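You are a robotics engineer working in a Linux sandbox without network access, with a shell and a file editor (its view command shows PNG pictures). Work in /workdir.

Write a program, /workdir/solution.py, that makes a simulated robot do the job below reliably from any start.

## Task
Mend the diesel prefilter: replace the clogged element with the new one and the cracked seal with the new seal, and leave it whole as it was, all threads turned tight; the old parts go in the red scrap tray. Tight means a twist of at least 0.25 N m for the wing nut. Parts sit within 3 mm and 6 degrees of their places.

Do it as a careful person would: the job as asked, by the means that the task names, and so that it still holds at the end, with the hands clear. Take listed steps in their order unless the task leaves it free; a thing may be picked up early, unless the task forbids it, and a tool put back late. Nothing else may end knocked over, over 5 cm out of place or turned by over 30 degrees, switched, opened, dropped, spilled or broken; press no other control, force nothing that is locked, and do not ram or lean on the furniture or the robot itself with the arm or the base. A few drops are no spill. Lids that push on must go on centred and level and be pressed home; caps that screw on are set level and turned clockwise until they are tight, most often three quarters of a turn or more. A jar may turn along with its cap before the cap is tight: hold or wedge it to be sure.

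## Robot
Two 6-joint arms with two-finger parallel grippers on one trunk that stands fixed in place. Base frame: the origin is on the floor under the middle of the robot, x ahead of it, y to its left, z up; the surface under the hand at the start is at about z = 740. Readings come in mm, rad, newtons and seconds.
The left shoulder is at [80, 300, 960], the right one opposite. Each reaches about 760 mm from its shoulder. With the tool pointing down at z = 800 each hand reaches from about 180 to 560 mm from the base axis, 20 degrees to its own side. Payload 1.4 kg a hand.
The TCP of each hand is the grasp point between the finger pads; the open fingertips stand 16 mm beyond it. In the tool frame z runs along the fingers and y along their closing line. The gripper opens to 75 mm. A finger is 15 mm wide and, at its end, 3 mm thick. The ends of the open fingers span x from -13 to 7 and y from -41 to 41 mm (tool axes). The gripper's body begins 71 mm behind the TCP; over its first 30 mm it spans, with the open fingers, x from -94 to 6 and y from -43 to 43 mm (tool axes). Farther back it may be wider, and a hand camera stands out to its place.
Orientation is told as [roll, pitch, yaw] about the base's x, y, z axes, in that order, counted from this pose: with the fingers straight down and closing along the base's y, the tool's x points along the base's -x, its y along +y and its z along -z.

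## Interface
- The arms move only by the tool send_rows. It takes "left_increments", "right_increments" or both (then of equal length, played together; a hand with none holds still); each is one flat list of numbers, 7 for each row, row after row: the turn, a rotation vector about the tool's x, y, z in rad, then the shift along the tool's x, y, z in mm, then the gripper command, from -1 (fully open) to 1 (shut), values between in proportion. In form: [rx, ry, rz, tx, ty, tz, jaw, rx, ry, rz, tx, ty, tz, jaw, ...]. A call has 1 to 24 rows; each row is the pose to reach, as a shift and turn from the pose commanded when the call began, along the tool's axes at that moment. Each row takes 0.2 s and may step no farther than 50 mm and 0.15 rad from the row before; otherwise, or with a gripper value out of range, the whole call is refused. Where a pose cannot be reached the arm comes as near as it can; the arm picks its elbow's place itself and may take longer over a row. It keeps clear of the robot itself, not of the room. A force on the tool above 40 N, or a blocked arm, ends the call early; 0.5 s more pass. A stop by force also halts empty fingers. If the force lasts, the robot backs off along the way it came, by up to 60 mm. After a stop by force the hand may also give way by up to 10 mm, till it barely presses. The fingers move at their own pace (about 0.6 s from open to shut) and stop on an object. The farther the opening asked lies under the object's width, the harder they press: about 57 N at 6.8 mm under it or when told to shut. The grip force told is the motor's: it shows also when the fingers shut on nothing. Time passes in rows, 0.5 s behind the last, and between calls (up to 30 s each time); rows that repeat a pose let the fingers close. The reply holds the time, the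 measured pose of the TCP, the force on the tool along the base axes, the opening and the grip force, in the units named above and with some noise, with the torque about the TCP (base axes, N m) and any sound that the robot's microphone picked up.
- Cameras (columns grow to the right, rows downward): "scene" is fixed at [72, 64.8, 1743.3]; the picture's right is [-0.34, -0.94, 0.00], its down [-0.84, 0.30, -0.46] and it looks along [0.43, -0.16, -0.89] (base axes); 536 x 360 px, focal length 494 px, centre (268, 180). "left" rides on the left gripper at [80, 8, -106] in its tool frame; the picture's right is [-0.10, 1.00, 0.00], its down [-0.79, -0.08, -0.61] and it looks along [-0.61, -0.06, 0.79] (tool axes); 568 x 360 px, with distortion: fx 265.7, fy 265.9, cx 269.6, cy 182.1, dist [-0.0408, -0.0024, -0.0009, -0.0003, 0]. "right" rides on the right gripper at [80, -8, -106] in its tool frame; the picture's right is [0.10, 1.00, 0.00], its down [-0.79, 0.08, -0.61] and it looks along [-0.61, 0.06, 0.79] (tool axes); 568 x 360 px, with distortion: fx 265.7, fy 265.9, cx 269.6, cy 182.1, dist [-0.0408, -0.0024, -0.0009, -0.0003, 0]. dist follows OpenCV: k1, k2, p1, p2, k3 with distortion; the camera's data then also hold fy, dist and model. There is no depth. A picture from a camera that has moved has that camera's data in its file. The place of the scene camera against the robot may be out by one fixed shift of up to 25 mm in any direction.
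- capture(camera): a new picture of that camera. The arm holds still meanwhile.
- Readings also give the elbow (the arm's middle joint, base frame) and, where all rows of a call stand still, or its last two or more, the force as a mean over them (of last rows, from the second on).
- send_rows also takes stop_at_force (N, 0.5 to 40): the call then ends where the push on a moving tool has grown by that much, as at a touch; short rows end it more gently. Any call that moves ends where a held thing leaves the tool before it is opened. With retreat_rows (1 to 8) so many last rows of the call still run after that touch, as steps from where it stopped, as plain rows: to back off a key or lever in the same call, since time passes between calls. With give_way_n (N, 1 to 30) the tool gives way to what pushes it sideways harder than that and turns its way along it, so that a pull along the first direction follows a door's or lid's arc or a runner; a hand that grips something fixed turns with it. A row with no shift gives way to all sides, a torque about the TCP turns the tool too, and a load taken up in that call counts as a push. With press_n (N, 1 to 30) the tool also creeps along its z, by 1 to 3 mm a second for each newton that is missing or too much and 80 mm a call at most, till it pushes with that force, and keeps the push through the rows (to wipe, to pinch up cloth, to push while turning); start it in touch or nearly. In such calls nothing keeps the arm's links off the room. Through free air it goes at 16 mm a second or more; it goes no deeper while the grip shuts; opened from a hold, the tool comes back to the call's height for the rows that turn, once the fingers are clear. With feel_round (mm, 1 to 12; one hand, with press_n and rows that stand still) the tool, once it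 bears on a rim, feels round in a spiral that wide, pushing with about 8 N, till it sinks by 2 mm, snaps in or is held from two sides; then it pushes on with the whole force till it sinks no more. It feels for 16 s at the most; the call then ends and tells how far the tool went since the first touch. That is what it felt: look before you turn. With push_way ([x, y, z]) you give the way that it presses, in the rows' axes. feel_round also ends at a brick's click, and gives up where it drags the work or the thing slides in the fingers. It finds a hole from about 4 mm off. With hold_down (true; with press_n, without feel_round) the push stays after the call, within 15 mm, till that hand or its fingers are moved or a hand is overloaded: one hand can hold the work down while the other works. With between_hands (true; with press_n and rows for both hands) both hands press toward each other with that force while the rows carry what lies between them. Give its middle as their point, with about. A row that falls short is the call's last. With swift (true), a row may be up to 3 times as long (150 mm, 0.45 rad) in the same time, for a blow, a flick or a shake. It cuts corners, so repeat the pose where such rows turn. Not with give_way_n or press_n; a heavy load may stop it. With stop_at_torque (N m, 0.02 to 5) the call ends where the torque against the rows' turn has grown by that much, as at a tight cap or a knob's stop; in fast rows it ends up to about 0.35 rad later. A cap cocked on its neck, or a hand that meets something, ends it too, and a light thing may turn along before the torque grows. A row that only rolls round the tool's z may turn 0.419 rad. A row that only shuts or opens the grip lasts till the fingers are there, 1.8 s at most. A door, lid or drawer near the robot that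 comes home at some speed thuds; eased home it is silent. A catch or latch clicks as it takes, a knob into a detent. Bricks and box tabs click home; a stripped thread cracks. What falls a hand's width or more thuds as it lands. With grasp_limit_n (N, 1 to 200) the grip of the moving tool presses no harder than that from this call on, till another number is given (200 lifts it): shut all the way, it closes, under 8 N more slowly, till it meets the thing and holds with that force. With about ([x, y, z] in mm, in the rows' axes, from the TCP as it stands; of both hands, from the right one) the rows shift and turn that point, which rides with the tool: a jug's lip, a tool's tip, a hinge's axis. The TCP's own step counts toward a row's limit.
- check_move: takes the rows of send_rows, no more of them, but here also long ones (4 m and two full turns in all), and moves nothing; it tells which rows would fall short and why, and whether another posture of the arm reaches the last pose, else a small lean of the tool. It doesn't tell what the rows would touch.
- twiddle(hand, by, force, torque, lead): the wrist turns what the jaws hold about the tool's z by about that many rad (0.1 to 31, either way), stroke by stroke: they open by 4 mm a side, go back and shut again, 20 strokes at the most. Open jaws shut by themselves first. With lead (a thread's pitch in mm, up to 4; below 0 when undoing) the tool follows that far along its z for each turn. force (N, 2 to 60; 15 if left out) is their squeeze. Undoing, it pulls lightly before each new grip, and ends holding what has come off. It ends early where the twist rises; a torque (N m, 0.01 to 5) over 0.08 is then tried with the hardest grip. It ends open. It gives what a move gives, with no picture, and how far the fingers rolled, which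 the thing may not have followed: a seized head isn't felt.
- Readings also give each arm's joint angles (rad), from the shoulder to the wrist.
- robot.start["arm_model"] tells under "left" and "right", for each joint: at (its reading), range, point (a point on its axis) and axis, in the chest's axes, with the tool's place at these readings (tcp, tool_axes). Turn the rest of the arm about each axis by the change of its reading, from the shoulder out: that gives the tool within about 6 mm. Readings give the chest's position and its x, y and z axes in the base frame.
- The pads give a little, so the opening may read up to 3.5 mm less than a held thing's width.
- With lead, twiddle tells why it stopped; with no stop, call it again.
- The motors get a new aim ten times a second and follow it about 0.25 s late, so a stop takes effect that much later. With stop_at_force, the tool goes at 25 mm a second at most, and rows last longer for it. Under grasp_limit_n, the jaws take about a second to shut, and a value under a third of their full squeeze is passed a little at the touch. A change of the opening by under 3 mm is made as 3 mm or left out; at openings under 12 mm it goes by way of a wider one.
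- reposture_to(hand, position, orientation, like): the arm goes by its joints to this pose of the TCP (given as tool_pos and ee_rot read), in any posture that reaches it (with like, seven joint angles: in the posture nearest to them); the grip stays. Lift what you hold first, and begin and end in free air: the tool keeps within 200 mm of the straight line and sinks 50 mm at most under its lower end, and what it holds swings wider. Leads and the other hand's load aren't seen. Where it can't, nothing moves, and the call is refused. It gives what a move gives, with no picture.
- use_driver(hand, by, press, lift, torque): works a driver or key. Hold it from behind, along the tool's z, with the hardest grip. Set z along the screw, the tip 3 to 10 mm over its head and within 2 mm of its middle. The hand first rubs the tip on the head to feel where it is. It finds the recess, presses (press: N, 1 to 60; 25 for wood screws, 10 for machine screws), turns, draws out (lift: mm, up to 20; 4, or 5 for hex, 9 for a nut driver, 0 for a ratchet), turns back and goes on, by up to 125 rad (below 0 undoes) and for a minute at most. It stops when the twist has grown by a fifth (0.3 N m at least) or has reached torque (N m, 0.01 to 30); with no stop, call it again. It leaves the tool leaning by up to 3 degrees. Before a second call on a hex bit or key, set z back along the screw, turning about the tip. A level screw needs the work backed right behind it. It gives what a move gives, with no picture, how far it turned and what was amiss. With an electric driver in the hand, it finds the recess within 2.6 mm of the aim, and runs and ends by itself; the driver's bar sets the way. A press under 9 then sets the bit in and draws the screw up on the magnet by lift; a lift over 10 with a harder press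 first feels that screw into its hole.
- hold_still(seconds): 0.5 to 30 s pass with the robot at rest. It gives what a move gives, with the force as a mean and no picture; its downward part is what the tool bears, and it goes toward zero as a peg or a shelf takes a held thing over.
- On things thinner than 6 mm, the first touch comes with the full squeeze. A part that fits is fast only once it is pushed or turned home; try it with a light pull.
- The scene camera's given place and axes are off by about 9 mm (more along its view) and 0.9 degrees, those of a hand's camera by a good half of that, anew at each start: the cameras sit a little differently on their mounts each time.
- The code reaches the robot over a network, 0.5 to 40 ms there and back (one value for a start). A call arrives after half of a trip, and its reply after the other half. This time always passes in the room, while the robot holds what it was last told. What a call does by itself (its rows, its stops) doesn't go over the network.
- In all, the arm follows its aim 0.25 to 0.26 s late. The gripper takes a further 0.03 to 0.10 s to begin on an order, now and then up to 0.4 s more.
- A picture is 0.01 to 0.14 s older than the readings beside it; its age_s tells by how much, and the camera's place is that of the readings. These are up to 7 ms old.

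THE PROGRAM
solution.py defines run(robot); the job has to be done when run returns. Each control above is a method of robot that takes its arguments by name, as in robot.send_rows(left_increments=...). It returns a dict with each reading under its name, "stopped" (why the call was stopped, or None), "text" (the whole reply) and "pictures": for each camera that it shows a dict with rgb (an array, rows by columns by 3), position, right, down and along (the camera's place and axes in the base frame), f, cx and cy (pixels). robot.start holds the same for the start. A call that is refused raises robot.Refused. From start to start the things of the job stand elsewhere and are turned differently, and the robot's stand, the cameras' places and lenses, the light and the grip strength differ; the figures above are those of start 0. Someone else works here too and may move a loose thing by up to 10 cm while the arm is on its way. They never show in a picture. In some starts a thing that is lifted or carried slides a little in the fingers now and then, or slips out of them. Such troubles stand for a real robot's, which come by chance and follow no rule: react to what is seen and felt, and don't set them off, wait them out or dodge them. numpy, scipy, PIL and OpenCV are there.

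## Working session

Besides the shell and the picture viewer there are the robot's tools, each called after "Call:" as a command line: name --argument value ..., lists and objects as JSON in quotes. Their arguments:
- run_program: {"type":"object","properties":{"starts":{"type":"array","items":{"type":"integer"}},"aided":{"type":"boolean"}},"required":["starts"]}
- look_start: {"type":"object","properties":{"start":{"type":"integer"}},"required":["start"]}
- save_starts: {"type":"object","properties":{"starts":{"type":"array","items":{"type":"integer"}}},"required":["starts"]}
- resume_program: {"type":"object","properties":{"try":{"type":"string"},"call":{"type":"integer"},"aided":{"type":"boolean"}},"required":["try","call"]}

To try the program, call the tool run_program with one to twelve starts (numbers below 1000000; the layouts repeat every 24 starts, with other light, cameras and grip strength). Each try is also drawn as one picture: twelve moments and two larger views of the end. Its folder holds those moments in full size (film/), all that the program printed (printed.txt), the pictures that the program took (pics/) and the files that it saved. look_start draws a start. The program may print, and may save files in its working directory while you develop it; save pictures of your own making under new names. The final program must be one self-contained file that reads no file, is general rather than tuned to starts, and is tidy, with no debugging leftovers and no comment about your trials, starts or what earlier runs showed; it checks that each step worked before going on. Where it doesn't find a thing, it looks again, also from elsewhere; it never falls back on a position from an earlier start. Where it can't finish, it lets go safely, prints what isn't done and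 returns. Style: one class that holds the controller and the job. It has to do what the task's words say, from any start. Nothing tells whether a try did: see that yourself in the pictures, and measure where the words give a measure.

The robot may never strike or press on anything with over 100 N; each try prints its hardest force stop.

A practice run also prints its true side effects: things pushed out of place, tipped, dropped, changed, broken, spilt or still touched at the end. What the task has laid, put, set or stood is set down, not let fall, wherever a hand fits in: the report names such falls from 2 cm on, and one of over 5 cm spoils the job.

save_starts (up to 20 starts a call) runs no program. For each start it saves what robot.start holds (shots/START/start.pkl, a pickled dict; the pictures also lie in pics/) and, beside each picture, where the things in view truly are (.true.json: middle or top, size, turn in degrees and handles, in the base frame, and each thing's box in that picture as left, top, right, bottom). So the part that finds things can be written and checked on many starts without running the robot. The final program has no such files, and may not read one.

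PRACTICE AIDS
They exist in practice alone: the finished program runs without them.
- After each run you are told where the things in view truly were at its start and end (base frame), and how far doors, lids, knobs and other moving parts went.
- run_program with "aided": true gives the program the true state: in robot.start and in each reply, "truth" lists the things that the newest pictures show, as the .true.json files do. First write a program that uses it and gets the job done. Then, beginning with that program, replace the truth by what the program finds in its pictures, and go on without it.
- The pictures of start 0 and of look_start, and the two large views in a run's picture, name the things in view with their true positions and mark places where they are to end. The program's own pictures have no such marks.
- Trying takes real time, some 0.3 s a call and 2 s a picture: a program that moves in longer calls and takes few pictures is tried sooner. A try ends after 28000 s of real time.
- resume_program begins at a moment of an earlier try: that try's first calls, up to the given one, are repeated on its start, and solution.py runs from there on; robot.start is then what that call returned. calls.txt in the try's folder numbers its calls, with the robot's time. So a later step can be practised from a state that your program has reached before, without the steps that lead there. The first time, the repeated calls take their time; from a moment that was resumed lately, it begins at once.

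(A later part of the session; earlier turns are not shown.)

View /tmp/m.png

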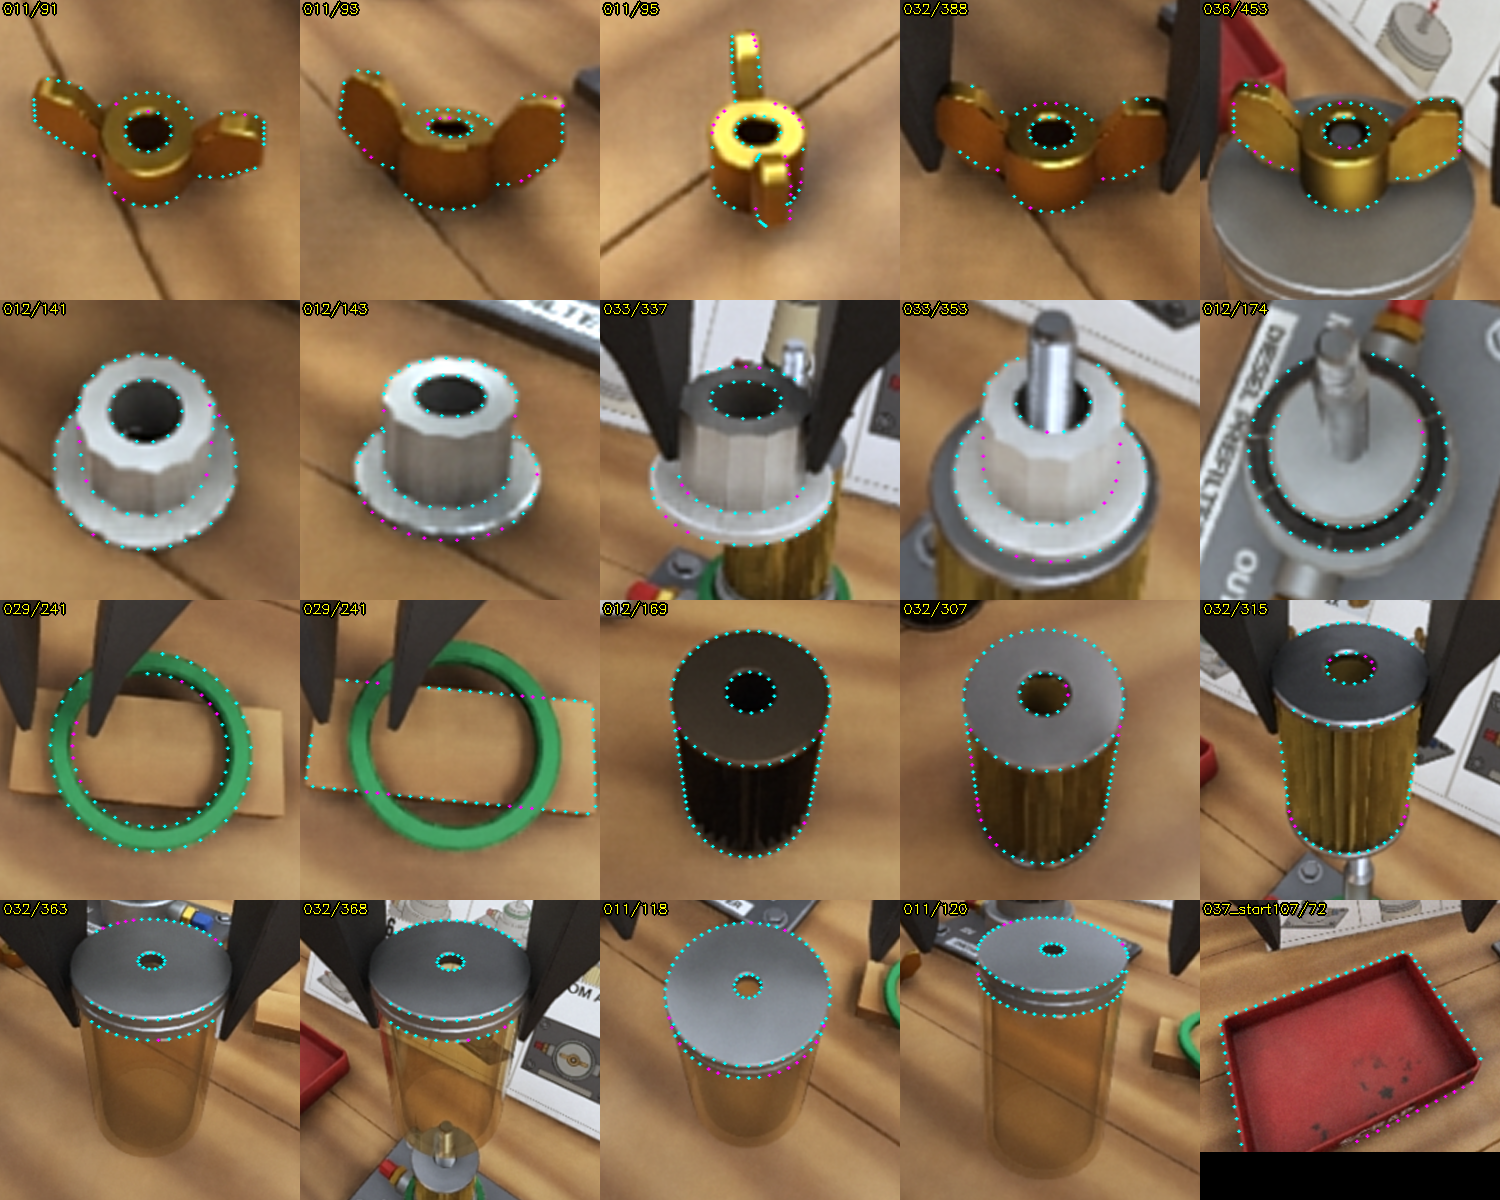

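```bash
cd /workdir && ls src dev && cat src/10_head.py src/20_shapes.py
```

```text
dev:
e1.py
e10.py
e11.py
e12.py
e13.py
e14.py
e15.py
e16.py
e17.py
e2.py
e3.py
e4.py
e5.py
e6.py
e7.py
e8.py
e9.py
finger.pkl
fitkin.py
fitkin2.py
geo.py
geo1.py
geo2.py
geo3.py
kin.py
lg.py
lib0.py
lib1.py
mk
mont.py
ortho.py
rec.py
sfm.py
sfm_004_start1.pkl
sfm_004_start1f.pkl
true4.pkl
true4b.pkl
v1.py
vis0.py
x1.py

src:
10_head.py
20_shapes.py
25_parts.py
30_class.py
40_vision.py
"""Mend the diesel prefilter: new element, new seal, old parts into the scrap tray.

The filter is bolted down, so it serves as the landmark on which both arms and their
cameras are calibrated. Every part is found by its colours, measured by its edges,
and measured again in the fingers before it is threaded over the stud.
Lengths are in mm, angles in rad, poses are 4 x 4 matrices.
"""
from dataclasses import dataclass
from itertools import product
from types import SimpleNamespace
from typing import Callable

import cv2
import numpy as np
from scipy.spatial.transform import Rotation

HANDS = ("right", "left")
BENCH = 740.0
OPEN = 75.0
DEGREE = np.pi / 180
X, Y, Z = np.eye(3)


# ---------------------------------------------------------------- poses

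def frame(turn=(0, 0, 0), shift=(0, 0, 0)):
    """Pose(s) from rotation vector(s) and shift(s)."""
    turn, shift = np.broadcast_arrays(np.asarray(turn, float), np.asarray(shift, float))
    pose = np.zeros(turn.shape[:-1] + (4, 4))
    matrices = Rotation.from_rotvec(turn.reshape(-1, 3).copy()).as_matrix()
    pose[..., :3, :3] = matrices.reshape(turn.shape[:-1] + (3, 3))
    pose[..., :3, 3] = shift
    pose[..., 3, 3] = 1
    return pose


def shifted(shift):
    return frame(shift=shift)


def turned(axis, angle):
    return frame(turn=np.multiply.outer(angle, axis))


def step(change):
    """Pose(s) from six numbers: the shift, then the rotation vector."""
    return frame(change[..., 3:], change[..., :3])


def gap(first, second):
    """The six numbers that lead from the first pose to the second, in the first one's axes."""
    between = np.linalg.inv(first) @ second
    turn = Rotation.from_matrix(between[..., :3, :3].reshape(-1, 3, 3)).as_rotvec()
    return np.concatenate([between[..., :3, 3], turn.reshape(between.shape[:-2] + (3,))], -1)


def carry(pose, points):
    """Points given in a pose's axes, in the axes outside it."""
    return np.atleast_2d(points) @ np.swapaxes(pose[..., :3, :3], -1, -2) + pose[..., None, :3, 3]


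def unit(vectors):
    return vectors / (np.linalg.norm(vectors, axis=-1, keepdims=True) + 1e-12)


def wrap(angle, period=2 * np.pi):
    return (angle + period / 2) % period - period / 2


def bearing(vector):
    return np.arctan2(vector[..., 1], vector[..., 0])


def lean(pose):
    """The angle between a pose's z and the vertical."""
    return np.arccos(np.clip(pose[..., 2, 2], -1, 1))


def tool_pose(position, heading, tilt=0.0):
    """The tool pointing down, its camera looking along the heading, tilted toward the heading."""
    return shifted(position) @ turned(Z, heading) @ turned(Y, np.pi - np.asarray(tilt))


def spread(shift, turn):
    """Covariance of a pose from its standard deviations."""
    return np.diag(np.r_[np.broadcast_to(shift, 3), np.broadcast_to(turn, 3)] ** 2.0)


def grid(*axes):
    return np.stack(np.meshgrid(*axes, indexing="ij"), -1).reshape(-1, len(axes)).astype(float)



# ---------------------------------------------------------------- shapes
# An edge is a row of ten numbers: point, direction, and the change in red, green, blue and
# saturation that is expected when it is crossed from left to right (all zero: any change).

BRIGHTER = np.array([0.33, 0.34, 0.33, 0])
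WARMER = np.array([0.8, 0.2, -1, 0])
REDDER = np.array([1.0, -1, 0, 0])
PALER = np.array([0.0, 0, 0, -1])
ANY = np.zeros(4)
WOOD, GREY, WHITE, DARK, RED, BLUE, GREEN, YELLOW = range(8)
FACING, BESIDE = 0, 1


def line(start, end, count, change):
    start, end = np.asarray(start, float), np.asarray(end, float)
    points = start + np.outer((np.arange(count) + 0.7) / (count + 0.4), end - start)
    return np.c_[points, np.tile(np.r_[unit(end - start), change], (count, 1))]


def circle(radius, height, count, centre=(0, 0)):
    angle = (np.arange(count) + 0.5) * 2 * np.pi / count
    return np.c_[centre[0] + radius * np.cos(angle), centre[1] + radius * np.sin(angle),
                 np.full(count, height)]


def rim(radius, height, count, change, centre=(0, 0)):
    return np.c_[circle(radius, height, count, centre), np.cross(Z, circle(1, 0, count)),
                 np.tile(change, (count, 1))]


def around(edges, inside, eye):
    """The edges, directed so that the eye has the point inside on their left."""
    points, directions = edges[:, :3], edges[:, 3:6]
    sense = np.sign((np.cross(directions, eye - points) * (points - inside)).sum(1))
    return np.c_[points, directions * sense[:, None], edges[:, 6:]]


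def drum(radius, foot, top, eye, change):
    """The outline of an upright cylinder."""
    edges = []
    for height, open_end in ((foot, eye[2] < foot), (top, eye[2] > top)):
        end = rim(radius, height, int(12 + 1.5 * radius), change)
        edges.append(end[(end[:, :2] @ eye[:2] > radius ** 2) != open_end])
    half = np.arccos(min(1.0, radius / (np.hypot(*eye[:2]) + 1e-9)))
    if half > 0.6:
        for angle in bearing(eye) + np.array([half, -half]):
            side = radius * np.array([np.cos(angle), np.sin(angle)])
            edges.append(line([*side, foot], [*side, top], int((top - foot) / 4.5), change))
    return around(np.concatenate(edges), Z * (foot + top) / 2, eye)


def bore(radius, foot, top, eye, change):
    """The mouth of a hole, at the end that is turned to the eye."""
    height = top if eye[2] > top else foot
    edges = around(rim(radius, height, 14, change), Z * height, eye)
    return edges if abs(unit(eye - Z * (foot + top) / 2)[2]) > 0.45 else edges[:0]


def slab(low, high, eye, spacing, change):
    """The outline of a flat box between two corners."""
    corners = np.array([low[:2], (high[0], low[1]), high[:2], (low[0], high[1])], float)
    sides = []
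    for start, end in zip(corners, np.roll(corners, -1, 0)):
        along = end - start
        height = low[2] if (eye[:2] - start) @ (along[1], -along[0]) > 0 else high[2]
        count = int(np.linalg.norm(along) / spacing)
        sides.append(line([*start, height], [*end, height], count, change))
    return np.concatenate(sides)


def hoop(radius, thickness, height, eye, change):
    """The outer and inner outline of a ring of round section."""
    outer = rim(radius, height, 40, change)
    points, directions = outer[:, :3], outer[:, 3:6]
    across = thickness * unit(np.cross(directions, eye - points))
    return np.r_[np.c_[points + across, directions, outer[:, 6:]],
                 np.c_[points - across, -directions, outer[:, 6:]]]


def behind(points, eye, cylinder, grown=0.0):
    """Which points an upright cylinder (x, y, radius, foot, top) hides from the eye."""
    x, y, radius, foot, top = cylinder
    ray = eye - points + 1e-9
    ends = (np.array([[foot - grown], [top + grown]]) - points[:, 2]) / ray[:, 2]
    first, last = np.maximum(ends.min(0), 0), np.minimum(ends.max(0), 1)
    offset = points[:, :2] - (x, y)
    nearest = np.clip(-(offset * ray[:, :2]).sum(1) / (ray[:, :2] ** 2).sum(1), first, last)
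    miss = np.linalg.norm(offset + nearest[:, None] * ray[:, :2], axis=1)
    return (first < last) & (miss < radius + grown)


def distance(shape, points):
    """How far points, given in a thing's axes, lie outside its cylinders and boxes."""
    def outside(*excess):
        return (np.sqrt(sum(np.maximum(part, 0) ** 2 for part in excess))
                + np.minimum(np.max(excess, axis=0), 0))

    x, y, z = points.T
    return np.min(
        [outside(np.hypot(x - at_x, y - at_y) - radius, np.maximum(foot - z, z - top))
         for at_x, at_y, radius, foot, top in shape.cylinders]
        + [outside(*(np.abs(carry(np.linalg.inv(middle), points)) - half).T)
           for middle, half in shape.boxes], axis=0)


def box(low, high, pose=np.eye(4)):
    """A box between two corners, as the pose of its middle and its half sizes."""
    return pose @ shifted(np.add(low, high) / 2), np.subtract(high, low) / 2


def skin(low, high, spacing):
    """Points on the faces of a box."""
    points = grid(*(np.linspace(a, b, int((b - a) / spacing) + 2) for a, b in zip(low, high)))
    return points[((points == low) | (points == high)).any(1)]


def patch(points, colour, weight, normals=(0, 0, 0), kind=FACING):
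    """Where a colour is expected or, with a negative weight, not expected.

    A point counts where its normal faces the eye (zero: always) or, if it lies beside
    the thing, where its normal stands across the view.
    """
    points = np.atleast_2d(points)
    return np.c_[points, np.broadcast_to(normals, points.shape),
                 np.tile([colour, weight / len(points), kind], (len(points), 1))]


def mantle(radius, heights, colour, weight, kind=FACING):
    """Patches round an upright cylinder."""
    return np.concatenate([patch(circle(radius, height, 12), colour, weight / len(heights),
                                 circle(1, 0, 12), kind) for height in heights])


def lid(radius, height, sense, colour, weight):
    """Patches on a cylinder's end: its colour inside the rim, and another one outside."""
    return np.concatenate([patch(circle(0.6 * radius, height, 5), colour, weight / 4, sense * Z),
                           patch(circle(radius - 2.5, height, 9), colour, weight / 2, sense * Z),
                           patch(circle(radius + 5, height, 9), colour, -weight / 2, sense * Z)])
```

```bash
cd /workdir && cat src/25_parts.py
```

```text
# ---------------------------------------------------------------- the gripper

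FINGER_OUTLINE = np.array([
    (6.4, 20.5, -46), (6.1, 13.3, -28), (5.2, 7.3, -11), (5.2, 5.5, 0), (5.05, 2.7, 15.5),
    (4.5, 1.6, 16), (4.5, 0.25, 16), (-6.5, 0.25, 15.8), (-15.7, 0.1, 5), (-28.6, 0.75, -10),
    (-48.3, 2.1, -32)])
FINGERTIP = 16.0


def finger_edges(opening):
    edges = []
    for side in (1, -1):
        outline = (FINGER_OUTLINE + Y * opening / 2) * (1, side, 1)
        edges += [line(a, b, 4, side * BRIGHTER) for a, b in zip(outline, outline[1:])]
    return np.concatenate(edges)


def gripper_balls(opening):
    """Balls (x, y, z, radius) in the tool's axes that stand for fingers, rail, camera and wrist."""
    front, back = FINGER_OUTLINE[:5], FINGER_OUTLINE[:6:-1]
    finger = []
    for z in (16, 12, 7, 1, -6, -14, -22, -30, -38, -46):
        last, first = np.interp(z, front[:, 2], front[:, 0]), np.interp(z, back[:, 2], back[:, 0])
        first -= max(0, back[0, 2] - z)
        thickness = np.interp(z, front[:, 2], front[:, 1])
        for share in np.linspace(0, 1, int((last - first) / 11) + 2):
            x = first + share * (last - first)
            finger += [(x, opening / 2, z), (x, opening / 2 + thickness * (0.5 + share / 2), z)]
    half = max(58, opening / 2 + 31)
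    points = np.r_[finger, np.multiply(finger, (1, -1, 1)),
                   grid(np.linspace(-94, 7, 10), np.linspace(-half, half, 13), [-55]),
                   grid([-94, 7], np.linspace(-half, half, 13), [-72, -90]),
                   grid(np.linspace(-80, -7, 5), [-half, half], [-72, -90])]
    return np.r_[np.c_[points, np.zeros(len(points))],
                 grid([-45], [0], [-110, -140], [32]), grid([-45], [0], [-180, -220], [45]),
                 grid([5, 25, 45, 65], [-10, 10], [-123], [7]), grid([85], [-14, 14], [-120], [20])]


# ---------------------------------------------------------------- the things
# Each thing's origin is in the middle of its foot, with z up as it stands in the filter.

SEAL_RADIUS = 25.7
SPIGOT_TOP, STUD_TOP = 63.0, 161.0
PITCH = 1.25
WING = np.array([(9.5, 3.6), (14.5, 4.5), (22.6, 12), (21.7, 22.3), (14.5, 22.5), (9.5, 15.2)])
SEATS = {"old seal": 50, "new seal": 50, "old element": 63, "new element": 63,
         "collar": 123, "bowl": 56, "nut": 148}


@dataclass
class Shape:
    """What a thing looks like, what room it takes, and how it can lie on the bench."""

    edges: Callable
    patches: list
    colour: int
    middle: tuple
    cylinders: list = ()
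    boxes: list = ()
    rests: list = (np.eye(4),)
    symmetry: float = 0.0
    stride: float = 6.0

    def __post_init__(self):
        self.patches = np.concatenate(self.patches)


def head_edges(eye):
    washers = [rim(7.95, 10, 10, -BRIGHTER, centre) for centre in product((-37, 37), (-62, 62))]
    return np.concatenate([
        slab((-49.5, -74.55, 3.2), (49.5, 74.55, 7.4), eye, 5, WARMER),
        slab((-47.95, -45.1, 9.1), (-36.15, 45.1, 9.1), eye, 3.9, -BRIGHTER),
        rim(33.6, 34, 16, ANY), *washers])


def nut_edges(eye):
    hub = drum(9.1, 0.3, 13.6, eye, PALER)
    edges = [hub[np.abs(hub[:, 0]) > 4], bore(4.5, 0, 13.8, eye, BRIGHTER)]
    for side in (1, -1):
        corners = np.c_[np.zeros(len(WING)), WING * (side, 1)]
        for start, end in zip(corners, corners[1:]):
            in_view = side * np.cross(end - start, X) @ (eye - start) > 0
            face = 2.1 * X * np.sign(eye[0]) * (-1 if in_view else 1)
            edge = line(start + face, end + face, int(np.linalg.norm(end - start) / 2), PALER)
            edges.append(around(edge, corners.mean(0), eye))
    return np.concatenate(edges)


def collar_edges(eye):
    return np.r_[drum(16.9, 0.3, 2.7, eye, ANY), drum(11.9, 3, 19, eye, ANY),
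                 bore(6.3, 0, 19, eye, BRIGHTER)]


def bowl_edges(eye):
    top = rim(27.4, 91.7, 48, ANY)
    return np.r_[drum(27.75, 83, 91.8, eye, ANY), bore(4.6, 83, 92, eye, ANY),
                 top[top[:, :2] @ unit(eye[:2]) > 12]]


def leaflet_edges(eye):
    left, right = carry(LEAFLET_FACE, [(0, 210, 0), (0, 210, 200), (0, -210, 0), (0, -210, 200)]
                        ).reshape(2, 2, 3)
    return np.r_[line(left[1], left[0], 12, -PALER), line(left[0], right[0], 40, -PALER),
                 line(right[0], right[1], 12, -PALER)]


def lying(height, middle, pitch=np.pi / 2):
    """The pose of a thing that has fallen over, with the middle of its axis at this height."""
    return frame(pitch * Y, height * Z) @ shifted(-middle * Z)


def element(caps, pleats):
    def edges(eye):
        end = rim(20.2, 59.5 if eye[2] > 30 else 0.5, 40, ANY)
        return np.r_[drum(20.2, 0.3, 59.7, eye, ANY), bore(6.15, 0, 60, eye, BRIGHTER),
                     end[end[:, :2] @ unit(eye[:2]) > 9]]

    return Shape(
        edges, [lid(20, 60, 1, caps, 1), lid(20, 0, -1, caps, 1),
                mantle(20, (9, 30, 51), pleats, 2), mantle(26, (10, 30, 50), pleats, -3, BESIDE),
                patch([(0, 0, -9), (0, 0, 69)], pleats, -0.4, [-Z, Z], BESIDE)],
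        pleats, (0, 0, 30), cylinders=[(0, 0, 20.3, 0, 60)], rests=[np.eye(4), lying(20.3, 30)])


def seal(colour, change, rests):
    return Shape(
        lambda eye: hoop(SEAL_RADIUS, 3.2, 3, eye, change),
        [patch(circle(SEAL_RADIUS, 3, 24), colour, 2), patch(circle(15, 3, 8), colour, -0.5),
         patch(circle(35, 3, 12), colour, -0.5)],
        colour, (0, 0, 3), cylinders=[(*at[:2], 3.5, 0, 6) for at in circle(SEAL_RADIUS, 0, 20)],
        rests=rests, stride=4)


LEAFLET_FACE = frame(30 * DEGREE * Y, -96 * X)
SHAPES = {
    "head": Shape(
        head_edges,
        [patch(grid([-2, 2], [-68, -63], [23]), BLUE, 2, unit(0.6 * Z - Y)),
         patch(grid([-2, 2], [63, 68], [23]), RED, 2, unit(0.6 * Z + Y)),
         patch(grid([-42], [-42, 42], [9]), WHITE, 0.5),
         patch(grid([-44, -30, 22, 44], [-69, -50, 50, 69], [8]), GREY, 3),
         patch(grid([-58, 58], [-66, -40, 40, 66], [4]), WOOD, 1.5),
         patch(grid([-42, -25, 25, 42], [-83, 83], [4]), WOOD, 1.5)],
        GREY, (0, 0, 4), symmetry=2 * np.pi, stride=9, boxes=[box((-50, -75, 0), (50, 75, 9))],
        cylinders=[(0, 0, 33.6, 8, 34), (0, 0, 27, 34, 50), (0, 0, 22, 50, SPIGOT_TOP),
                   (0, 0, 5.5, SPIGOT_TOP, 135), (0, 0, 4, 135, STUD_TOP)]
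        + [(0, y, 9.5, 12, 30) for y in (-66, -54, -41, 41, 54, 66)]),
    "nut": Shape(
        nut_edges,
        [patch(grid([0], [-19, -14, 14, 19], [12, 18]), YELLOW, 2), mantle(8, [6], YELLOW, 2),
         patch(grid([0], [-29, 29], [8, 18]), YELLOW, -0.8), mantle(15, [2], YELLOW, -1, BESIDE),
         patch(grid([-16, 16], [-19, 19], [14]), YELLOW, -0.8)],
        YELLOW, (0, 0, 7), symmetry=np.pi, stride=4,
        cylinders=[(0, 0, 9.3, 0, 14)] + [(0, y, 2.5, 8, 23) for y in (-20, -16, -12, 12, 16, 20)]),
    "collar": Shape(
        collar_edges,
        [patch(circle(9.5, 19, 8), WHITE, 1), patch(circle(14, 2, 10), GREY, 1),
         patch(circle(23, 1, 12), GREY, -1.5), patch([0, 0, 19], WHITE, -0.2, Z)],
        GREY, (0, 0, 7), cylinders=[(0, 0, 17, 0, 3), (0, 0, 12, 3, 19)], stride=4),
    "bowl": Shape(
        bowl_edges, [lid(29, 89, 1, GREY, 2), mantle(27, [87], GREY, 0.5),
                     mantle(27, (20, 60), GREY, -0.5)],
        GREY, (0, 0, 86), cylinders=[(0, 0, 27.8, 0, 92)]),
    "old element": element(DARK, DARK),
    "new element": element(GREY, YELLOW),
    "old seal": seal(DARK, BRIGHTER, [np.eye(4)]),
    "new seal": seal(GREEN, REDDER, [np.eye(4), shifted(12 * Z)]),
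    "rest": Shape(
        lambda eye: slab((-15.8, -39.8, 12), (15.8, 39.8, 12), eye, 3, -BRIGHTER),
        [patch(grid([-10, 10], [-35, 0, 35], [12]), WOOD, 1)],
        WOOD, (0, 0, 12), symmetry=np.pi, boxes=[box((-16, -40, 0), (16, 40, 12))]),
    "tray": Shape(
        lambda eye: slab((-65, -95, 1), (65, 95, 30), eye, 9, -REDDER),
        [patch(skin((-58, -88, 16), (58, 88, 16), 40), RED, 1),
         patch(grid([-82, 82], [-80, -30, 30, 80], [15]), RED, -0.5),
         patch(grid([-50, 0, 50], [-112, 112], [15]), RED, -0.5)],
        RED, (0, 0, 4), symmetry=np.pi, stride=12,
        boxes=[box((-65, -95, 0), (65, 95, 4)), box((-65, -95, 0), (-62, 95, 30)),
               box((62, -95, 0), (65, 95, 30)), box((-65, -95, 0), (65, -92, 30)),
               box((-65, 92, 0), (65, 95, 30))]),
    "leaflet": Shape(
        leaflet_edges,
        [patch(carry(LEAFLET_FACE, grid([0], np.linspace(-204, 204, 12), [6, 130])), GREY, 2),
         patch(carry(LEAFLET_FACE, grid([0], [-204, 204], [30, 60, 90])), WHITE, 1),
         patch(carry(LEAFLET_FACE, grid([0], [-222, 222], [40, 70, 100])), WHITE, -1),
         patch(grid([-106], np.linspace(-200, 200, 12), [0]), WOOD, 1.5)],
        GREY, (-60, 0, 62), symmetry=2 * np.pi, stride=16,
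        boxes=[box((0, -210, 0), (200, 210, 306), LEAFLET_FACE)]),
}
```

```bash
cd /workdir && cat src/30_class.py
```

```text
# ---------------------------------------------------------------- the arms' errors
# What is estimated for each arm, as slices of one vector, and how well it is known beforehand.

OFFSETS, SAG, PLAY, MOUNT, STAND = (slice(6 * i, 6 * i + 6) for i in range(5))
USUAL_ERRORS = np.zeros(30)
USUAL_ERRORS[PLAY] = np.array([-0.18, -0.02, 0, 0, -0.09, -0.03]) * DEGREE
ERROR_SIZES = np.r_[
    np.full(6, 2.2 * DEGREE),
    np.array([0.01, 0.8, 0.8, 0.8, 0.8, 0.01]) * DEGREE,
    np.array([0.1, 0.05, 0.05, 0.05, 0.08, 0.08]) * DEGREE,
    3.5, 3.5, 7, np.full(3, 0.35 * DEGREE),
    20, 20, 15, 1.2 * DEGREE, 1.2 * DEGREE, 3 * DEGREE]
JOINT_SLACK = np.array([0.06, 0.04, 0.04, 0.06, 0.06, 0.06]) * DEGREE
LAG = np.array([3.5, 6, 6, 5, 5.5, 5]) * 1e-3


class PrefilterMender:
    """The controller of both arms, what they see, and the job itself."""

    def __init__(self, robot):
        self.robot = robot
        self.reading = robot.start
        self.arms = [self.build_arm(name) for name in HANDS]
        self.things = {}
        self.random = np.random.default_rng(0)

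    # ------------------------------------------------------------ kinematics

    def build_arm(self, name):
        """An arm's link lengths, joint ranges and state, from the model in the first reading."""
        model, used = self.reading["arm_model"][name], [0, 1, 3, 4, 5, 6]
        chest = np.array(self.reading["chest position"])
        points, axes = np.array(model["point"])[used] + chest, np.array(model["axis"])[used]
        tool = frame(Rotation.from_matrix(np.transpose(model["tool_axes"])).as_rotvec(),
                     model["tcp"] + chest)
        shoulder = np.r_[points[0, :2], points[1, 2]]
        wrist = points[5] + axes[5] * ((points[4] - points[5]) @ axes[5])
        arm = SimpleNamespace(
            name=name, side=np.sign(shoulder[1]), shoulder=shoulder,
            links=np.linalg.norm(np.diff([shoulder, *points[1:4], wrist], axis=0), axis=1),
            wrist=carry(np.linalg.inv(tool), wrist)[0], limits=None,
            errors=USUAL_ERRORS.copy(), doubt=np.diag(ERROR_SIZES ** 2),
            sightings=[], finger_sightings=[], play=np.zeros(6), slack=np.zeros(6),
            gain=np.ones(3, np.float32), width=OPEN, load=None, hold=None)
        joints = self.inverse(arm, tool)[0]
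        own_axes = gap(tool, self.forward(arm, joints + 0.1 * np.eye(6)))[:, 3:] @ tool[:3, :3].T
        sense = np.sign((own_axes * axes).sum(1))
        room = np.array(model["range"])[used].T - np.array(model["at"])[used]
        arm.limits = np.sort(joints + sense * room, axis=0)
        arm.aim = self.read_pose(arm)
        arm.joints = arm.goal = self.inverse(arm, arm.aim)[0]
        picture = self.reading["pictures"][name]
        axes = np.c_[picture["right"], picture["down"], picture["along"]]
        camera = frame(Rotation.from_matrix(axes).as_rotvec(), picture["position"])
        arm.mount = np.linalg.inv(arm.aim) @ camera
        return arm

    def read(self, arm, what):
        return np.array(self.reading[f"{arm.name}_{what}"], float)

    def read_pose(self, arm):
        turn = Rotation.from_euler("xyz", self.read(arm, "ee_rot")).as_rotvec()
        return frame(turn, self.read(arm, "tool_pos")) @ turned(Y, np.pi)

    @staticmethod
    def forward(arm, joints):
        """The tool's pose at these joint angles, for a faultless arm."""
        pitches = np.cumsum(joints[..., 1:4], -1)
        out = arm.links[0] + np.sin(pitches) @ arm.links[1:]
        up = np.cos(pitches) @ arm.links[1:]
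        return (frame(np.multiply.outer(joints[..., 0], Z), arm.shoulder)
                @ frame(np.multiply.outer(pitches[..., 2], Y), np.stack([out, 0 * out, up], -1))
                @ turned(X, joints[..., 4]) @ turned(Z, joints[..., 5]) @ shifted(-arm.wrist))

    @staticmethod
    def inverse(arm, pose):
        """Joint angles for a pose, and the angle left to the nearest limit (negative: no reach)."""
        wrist = carry(pose, arm.wrist)[..., 0, :] - arm.shoulder
        swing = bearing(wrist)
        local = turned(Z, -swing) @ pose
        pitch = np.arctan2(local[..., 0, 2], local[..., 2, 2]) % (2 * np.pi)
        inset, upper, fore, hand = arm.links
        out = np.hypot(wrist[..., 0], wrist[..., 1]) - inset - hand * np.sin(pitch)
        up = wrist[..., 2] - hand * np.cos(pitch)
        stretch = (out ** 2 + up ** 2 - upper ** 2 - fore ** 2) / (2 * upper * fore)
        elbow = np.arccos(np.clip(stretch, -1, 1))
        lift = np.arctan2(out, up) - np.arctan2(fore * np.sin(elbow), upper + fore * np.cos(elbow))
        joints = np.stack([swing, lift, elbow, pitch - lift - elbow,
                           -np.arcsin(np.clip(local[..., 1, 2], -1, 1)),
                           np.arctan2(local[..., 1, 0], local[..., 1, 1])], -1)
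        if arm.limits is None:
            return joints, None
        room = np.minimum(joints - arm.limits[0], arm.limits[1] - joints).min(-1)
        return joints, np.minimum(room, elbow - 0.3)

    @staticmethod
    def joint_errors(errors, joints, play):
        """How far the joints truly stand from their readings: offset, sag and play."""
        upper, fore, hand = np.moveaxis(np.sin(np.cumsum(joints[..., 1:4], -1)), -1, 0)
        weight = np.stack([0 * hand, 0.55 * upper + 0.4 * fore + 0.1 * hand, fore + 0.3 * hand,
                           hand, np.sin(joints[..., 4]), 0 * hand], -1)
        return errors[OFFSETS] + errors[SAG] * weight + errors[PLAY] * play

    @staticmethod
    def stand(arm, errors):
        return shifted(arm.shoulder) @ step(errors[STAND]) @ shifted(-arm.shoulder)

    def true_pose(self, arm, errors, joints, play):
        true_joints = joints + self.joint_errors(errors, joints, play)
        return self.stand(arm, errors) @ self.forward(arm, true_joints)

    def tool(self, arm):
        """Where the tool truly is."""
        return self.true_pose(arm, arm.errors, arm.joints + arm.slack, arm.play)

    def solve(self, arm, pose):
        """The joint readings at which the tool truly has this pose, and the room to the limits."""
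        true_joints, room = self.inverse(arm, np.linalg.inv(self.stand(arm, arm.errors)) @ pose)
        joints = true_joints
        for _ in range(2):
            joints = true_joints - self.joint_errors(arm.errors, joints, arm.play)
        joints = joints - arm.slack
        spare = np.minimum(joints - arm.limits[0], arm.limits[1] - joints).min(-1)
        return joints, np.minimum(np.minimum(spare, joints[..., 2] - 0.3), room)

    # ------------------------------------------------------------ moving

    def note(self, reply):
        """Take in a reply's readings."""
        self.reading = reply
        for arm in self.arms:
            joints = self.inverse(arm, self.read_pose(arm))[0]
            self.track(arm, joints)

    @staticmethod
    def track(arm, joints):
        """Follow on which side each joint's play is taken up."""
        moved = joints - arm.joints
        arm.play = np.clip(arm.play + moved / 0.004, -1, 1)
        arm.slack = arm.slack * np.exp(-np.abs(moved).max() / 0.5)
        arm.joints = joints

    def send(self, arm, path, widths=None, **options):
        """Play a path of joint angles, one row each. Returns why it was stopped, or None.

        Each joint's aim runs ahead by as much as friction makes the joint trail it.
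        """
        path = np.atleast_2d(path)
        widths = np.broadcast_to(arm.width if widths is None else widths, len(path))
        ahead, aims = np.zeros(6), []
        for before, joints in zip(np.vstack([arm.goal, path]), path):
            ahead = np.clip(ahead + (joints - before) / 0.003, -1, 1)
            aims.append(joints + LAG * ahead)
        poses = self.forward(arm, np.array(aims))
        if np.allclose(path, arm.goal, atol=1e-7):
            poses[:] = arm.aim
        for first in range(0, len(poses), 24):
            part = slice(first, first + 24)
            rows = gap(arm.aim, poses[part])
            rows = np.c_[rows[:, 3:], rows[:, :3], np.clip(1 - 2 * widths[part] / OPEN, -1, 1)]
            self.reading = self.robot.send_rows(
                **{f"{arm.name}_increments": rows.round(7).ravel().tolist()}, **options)
            arm.aim, arm.goal, arm.width = poses[part][-1], path[part][-1], widths[part][-1]
            stopped = self.reading["stopped"]
            if "out of reach" in self.reading["text"]:
                stopped = stopped or "out of reach"
            if stopped or "press_n" in options or "give_way_n" in options:
                self.take_over(arm, self.reading)
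            else:
                if np.abs(path[part] - arm.joints).max() > 0.05:
                    miss = self.inverse(arm, self.read_pose(arm))[0] - arm.goal
                    for joints in path[part]:
                        self.track(arm, joints + miss)
                self.note(self.reading)
            if stopped:
                return stopped
        return None

    def take_over(self, arm, reply):
        """Go on from where a call that steers by itself has left the arm."""
        self.note(reply)
        arm.aim, arm.goal = self.read_pose(arm), arm.joints

    def trim(self, arm):
        """In free air: put most of what the hand is off its path down to its command."""
        miss = gap(self.forward(arm, arm.goal), self.read_pose(arm))
        size = np.linalg.norm(miss / np.repeat([3, 0.02], 3))
        arm.aim = arm.aim @ step(miss * size ** 2 / (1 + size ** 2))
        arm.goal = arm.joints

    def goal_tool(self, arm):
        """Where the tool would truly be if it followed its path exactly."""
        return self.true_pose(arm, arm.errors, arm.goal + arm.slack, arm.play)

    def paced(self, arm, corners, pace):
        """Rows along a path of joint angles, none longer than the pace."""
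        corners = np.vstack([arm.goal, corners])
        fine = np.vstack([corners[:1]] + [np.linspace(a, b, 13)[1:]
                                          for a, b in zip(corners, corners[1:])])
        poses = self.forward(arm, fine)
        steps = np.linalg.norm(gap(poses[:-1], poses[1:]).reshape(-1, 2, 3), axis=2)
        time = np.r_[0, np.cumsum((steps / (pace, 0.115)).max(1) + 1e-9)]
        moments = np.linspace(0, time[-1], int(np.ceil(time[-1])) + 1)[1:]
        return np.transpose([np.interp(moments, time, column) for column in fine.T])

    def glide(self, arm, goal, pace=20.0, rest=0, **options):
        """Move the tool in a straight line."""
        start = self.goal_tool(arm)
        poses = start @ step(np.outer(np.linspace(0, 1, 9)[1:], gap(start, goal)))
        path = self.paced(arm, self.solve(arm, poses)[0], pace)
        return self.send(arm, np.vstack([path] + [path[-1:]] * rest), **options)

    def settle(self, arm, goal, tolerance, point=(0, 0, 0), tries=6):
        """Nudge the free arm until a point on the tool stands over its goal.

        The last millimetres are made with the wrist, whose friction counts least.
        """
        for attempt in range(tries + 1):
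            tool = self.tool(arm)
            miss = (carry(goal, point) - carry(tool, point))[0]
            near = np.linalg.norm(miss) < 4.5 and np.linalg.norm(gap(tool, goal)[3:]) < 0.025
            if near and np.hypot(*miss[:2]) < tolerance:
                return True
            if attempt == tries:
                return False
            joints = self.solve(arm, goal)[0]
            if near:
                bends = 0.01 * np.eye(6)[3:5]
                bent = self.true_pose(arm, arm.errors, arm.joints + arm.slack + bends, arm.play)
                ways = carry(bent, point)[:, 0] - carry(tool, point)
                joints = arm.joints + np.linalg.solve(ways[:, :2].T, miss[:2]) @ bends
            self.trim(arm)
            self.send(arm, self.paced(arm, joints, 20))

    def jaws(self, arm, width, rows=2, **options):
        """Open or shut the fingers where the hand stands. Returns the opening reached."""
        self.send(arm, np.tile(arm.goal, (rows, 1)), width, **options)
        return float(self.read(arm, "opening"))
```

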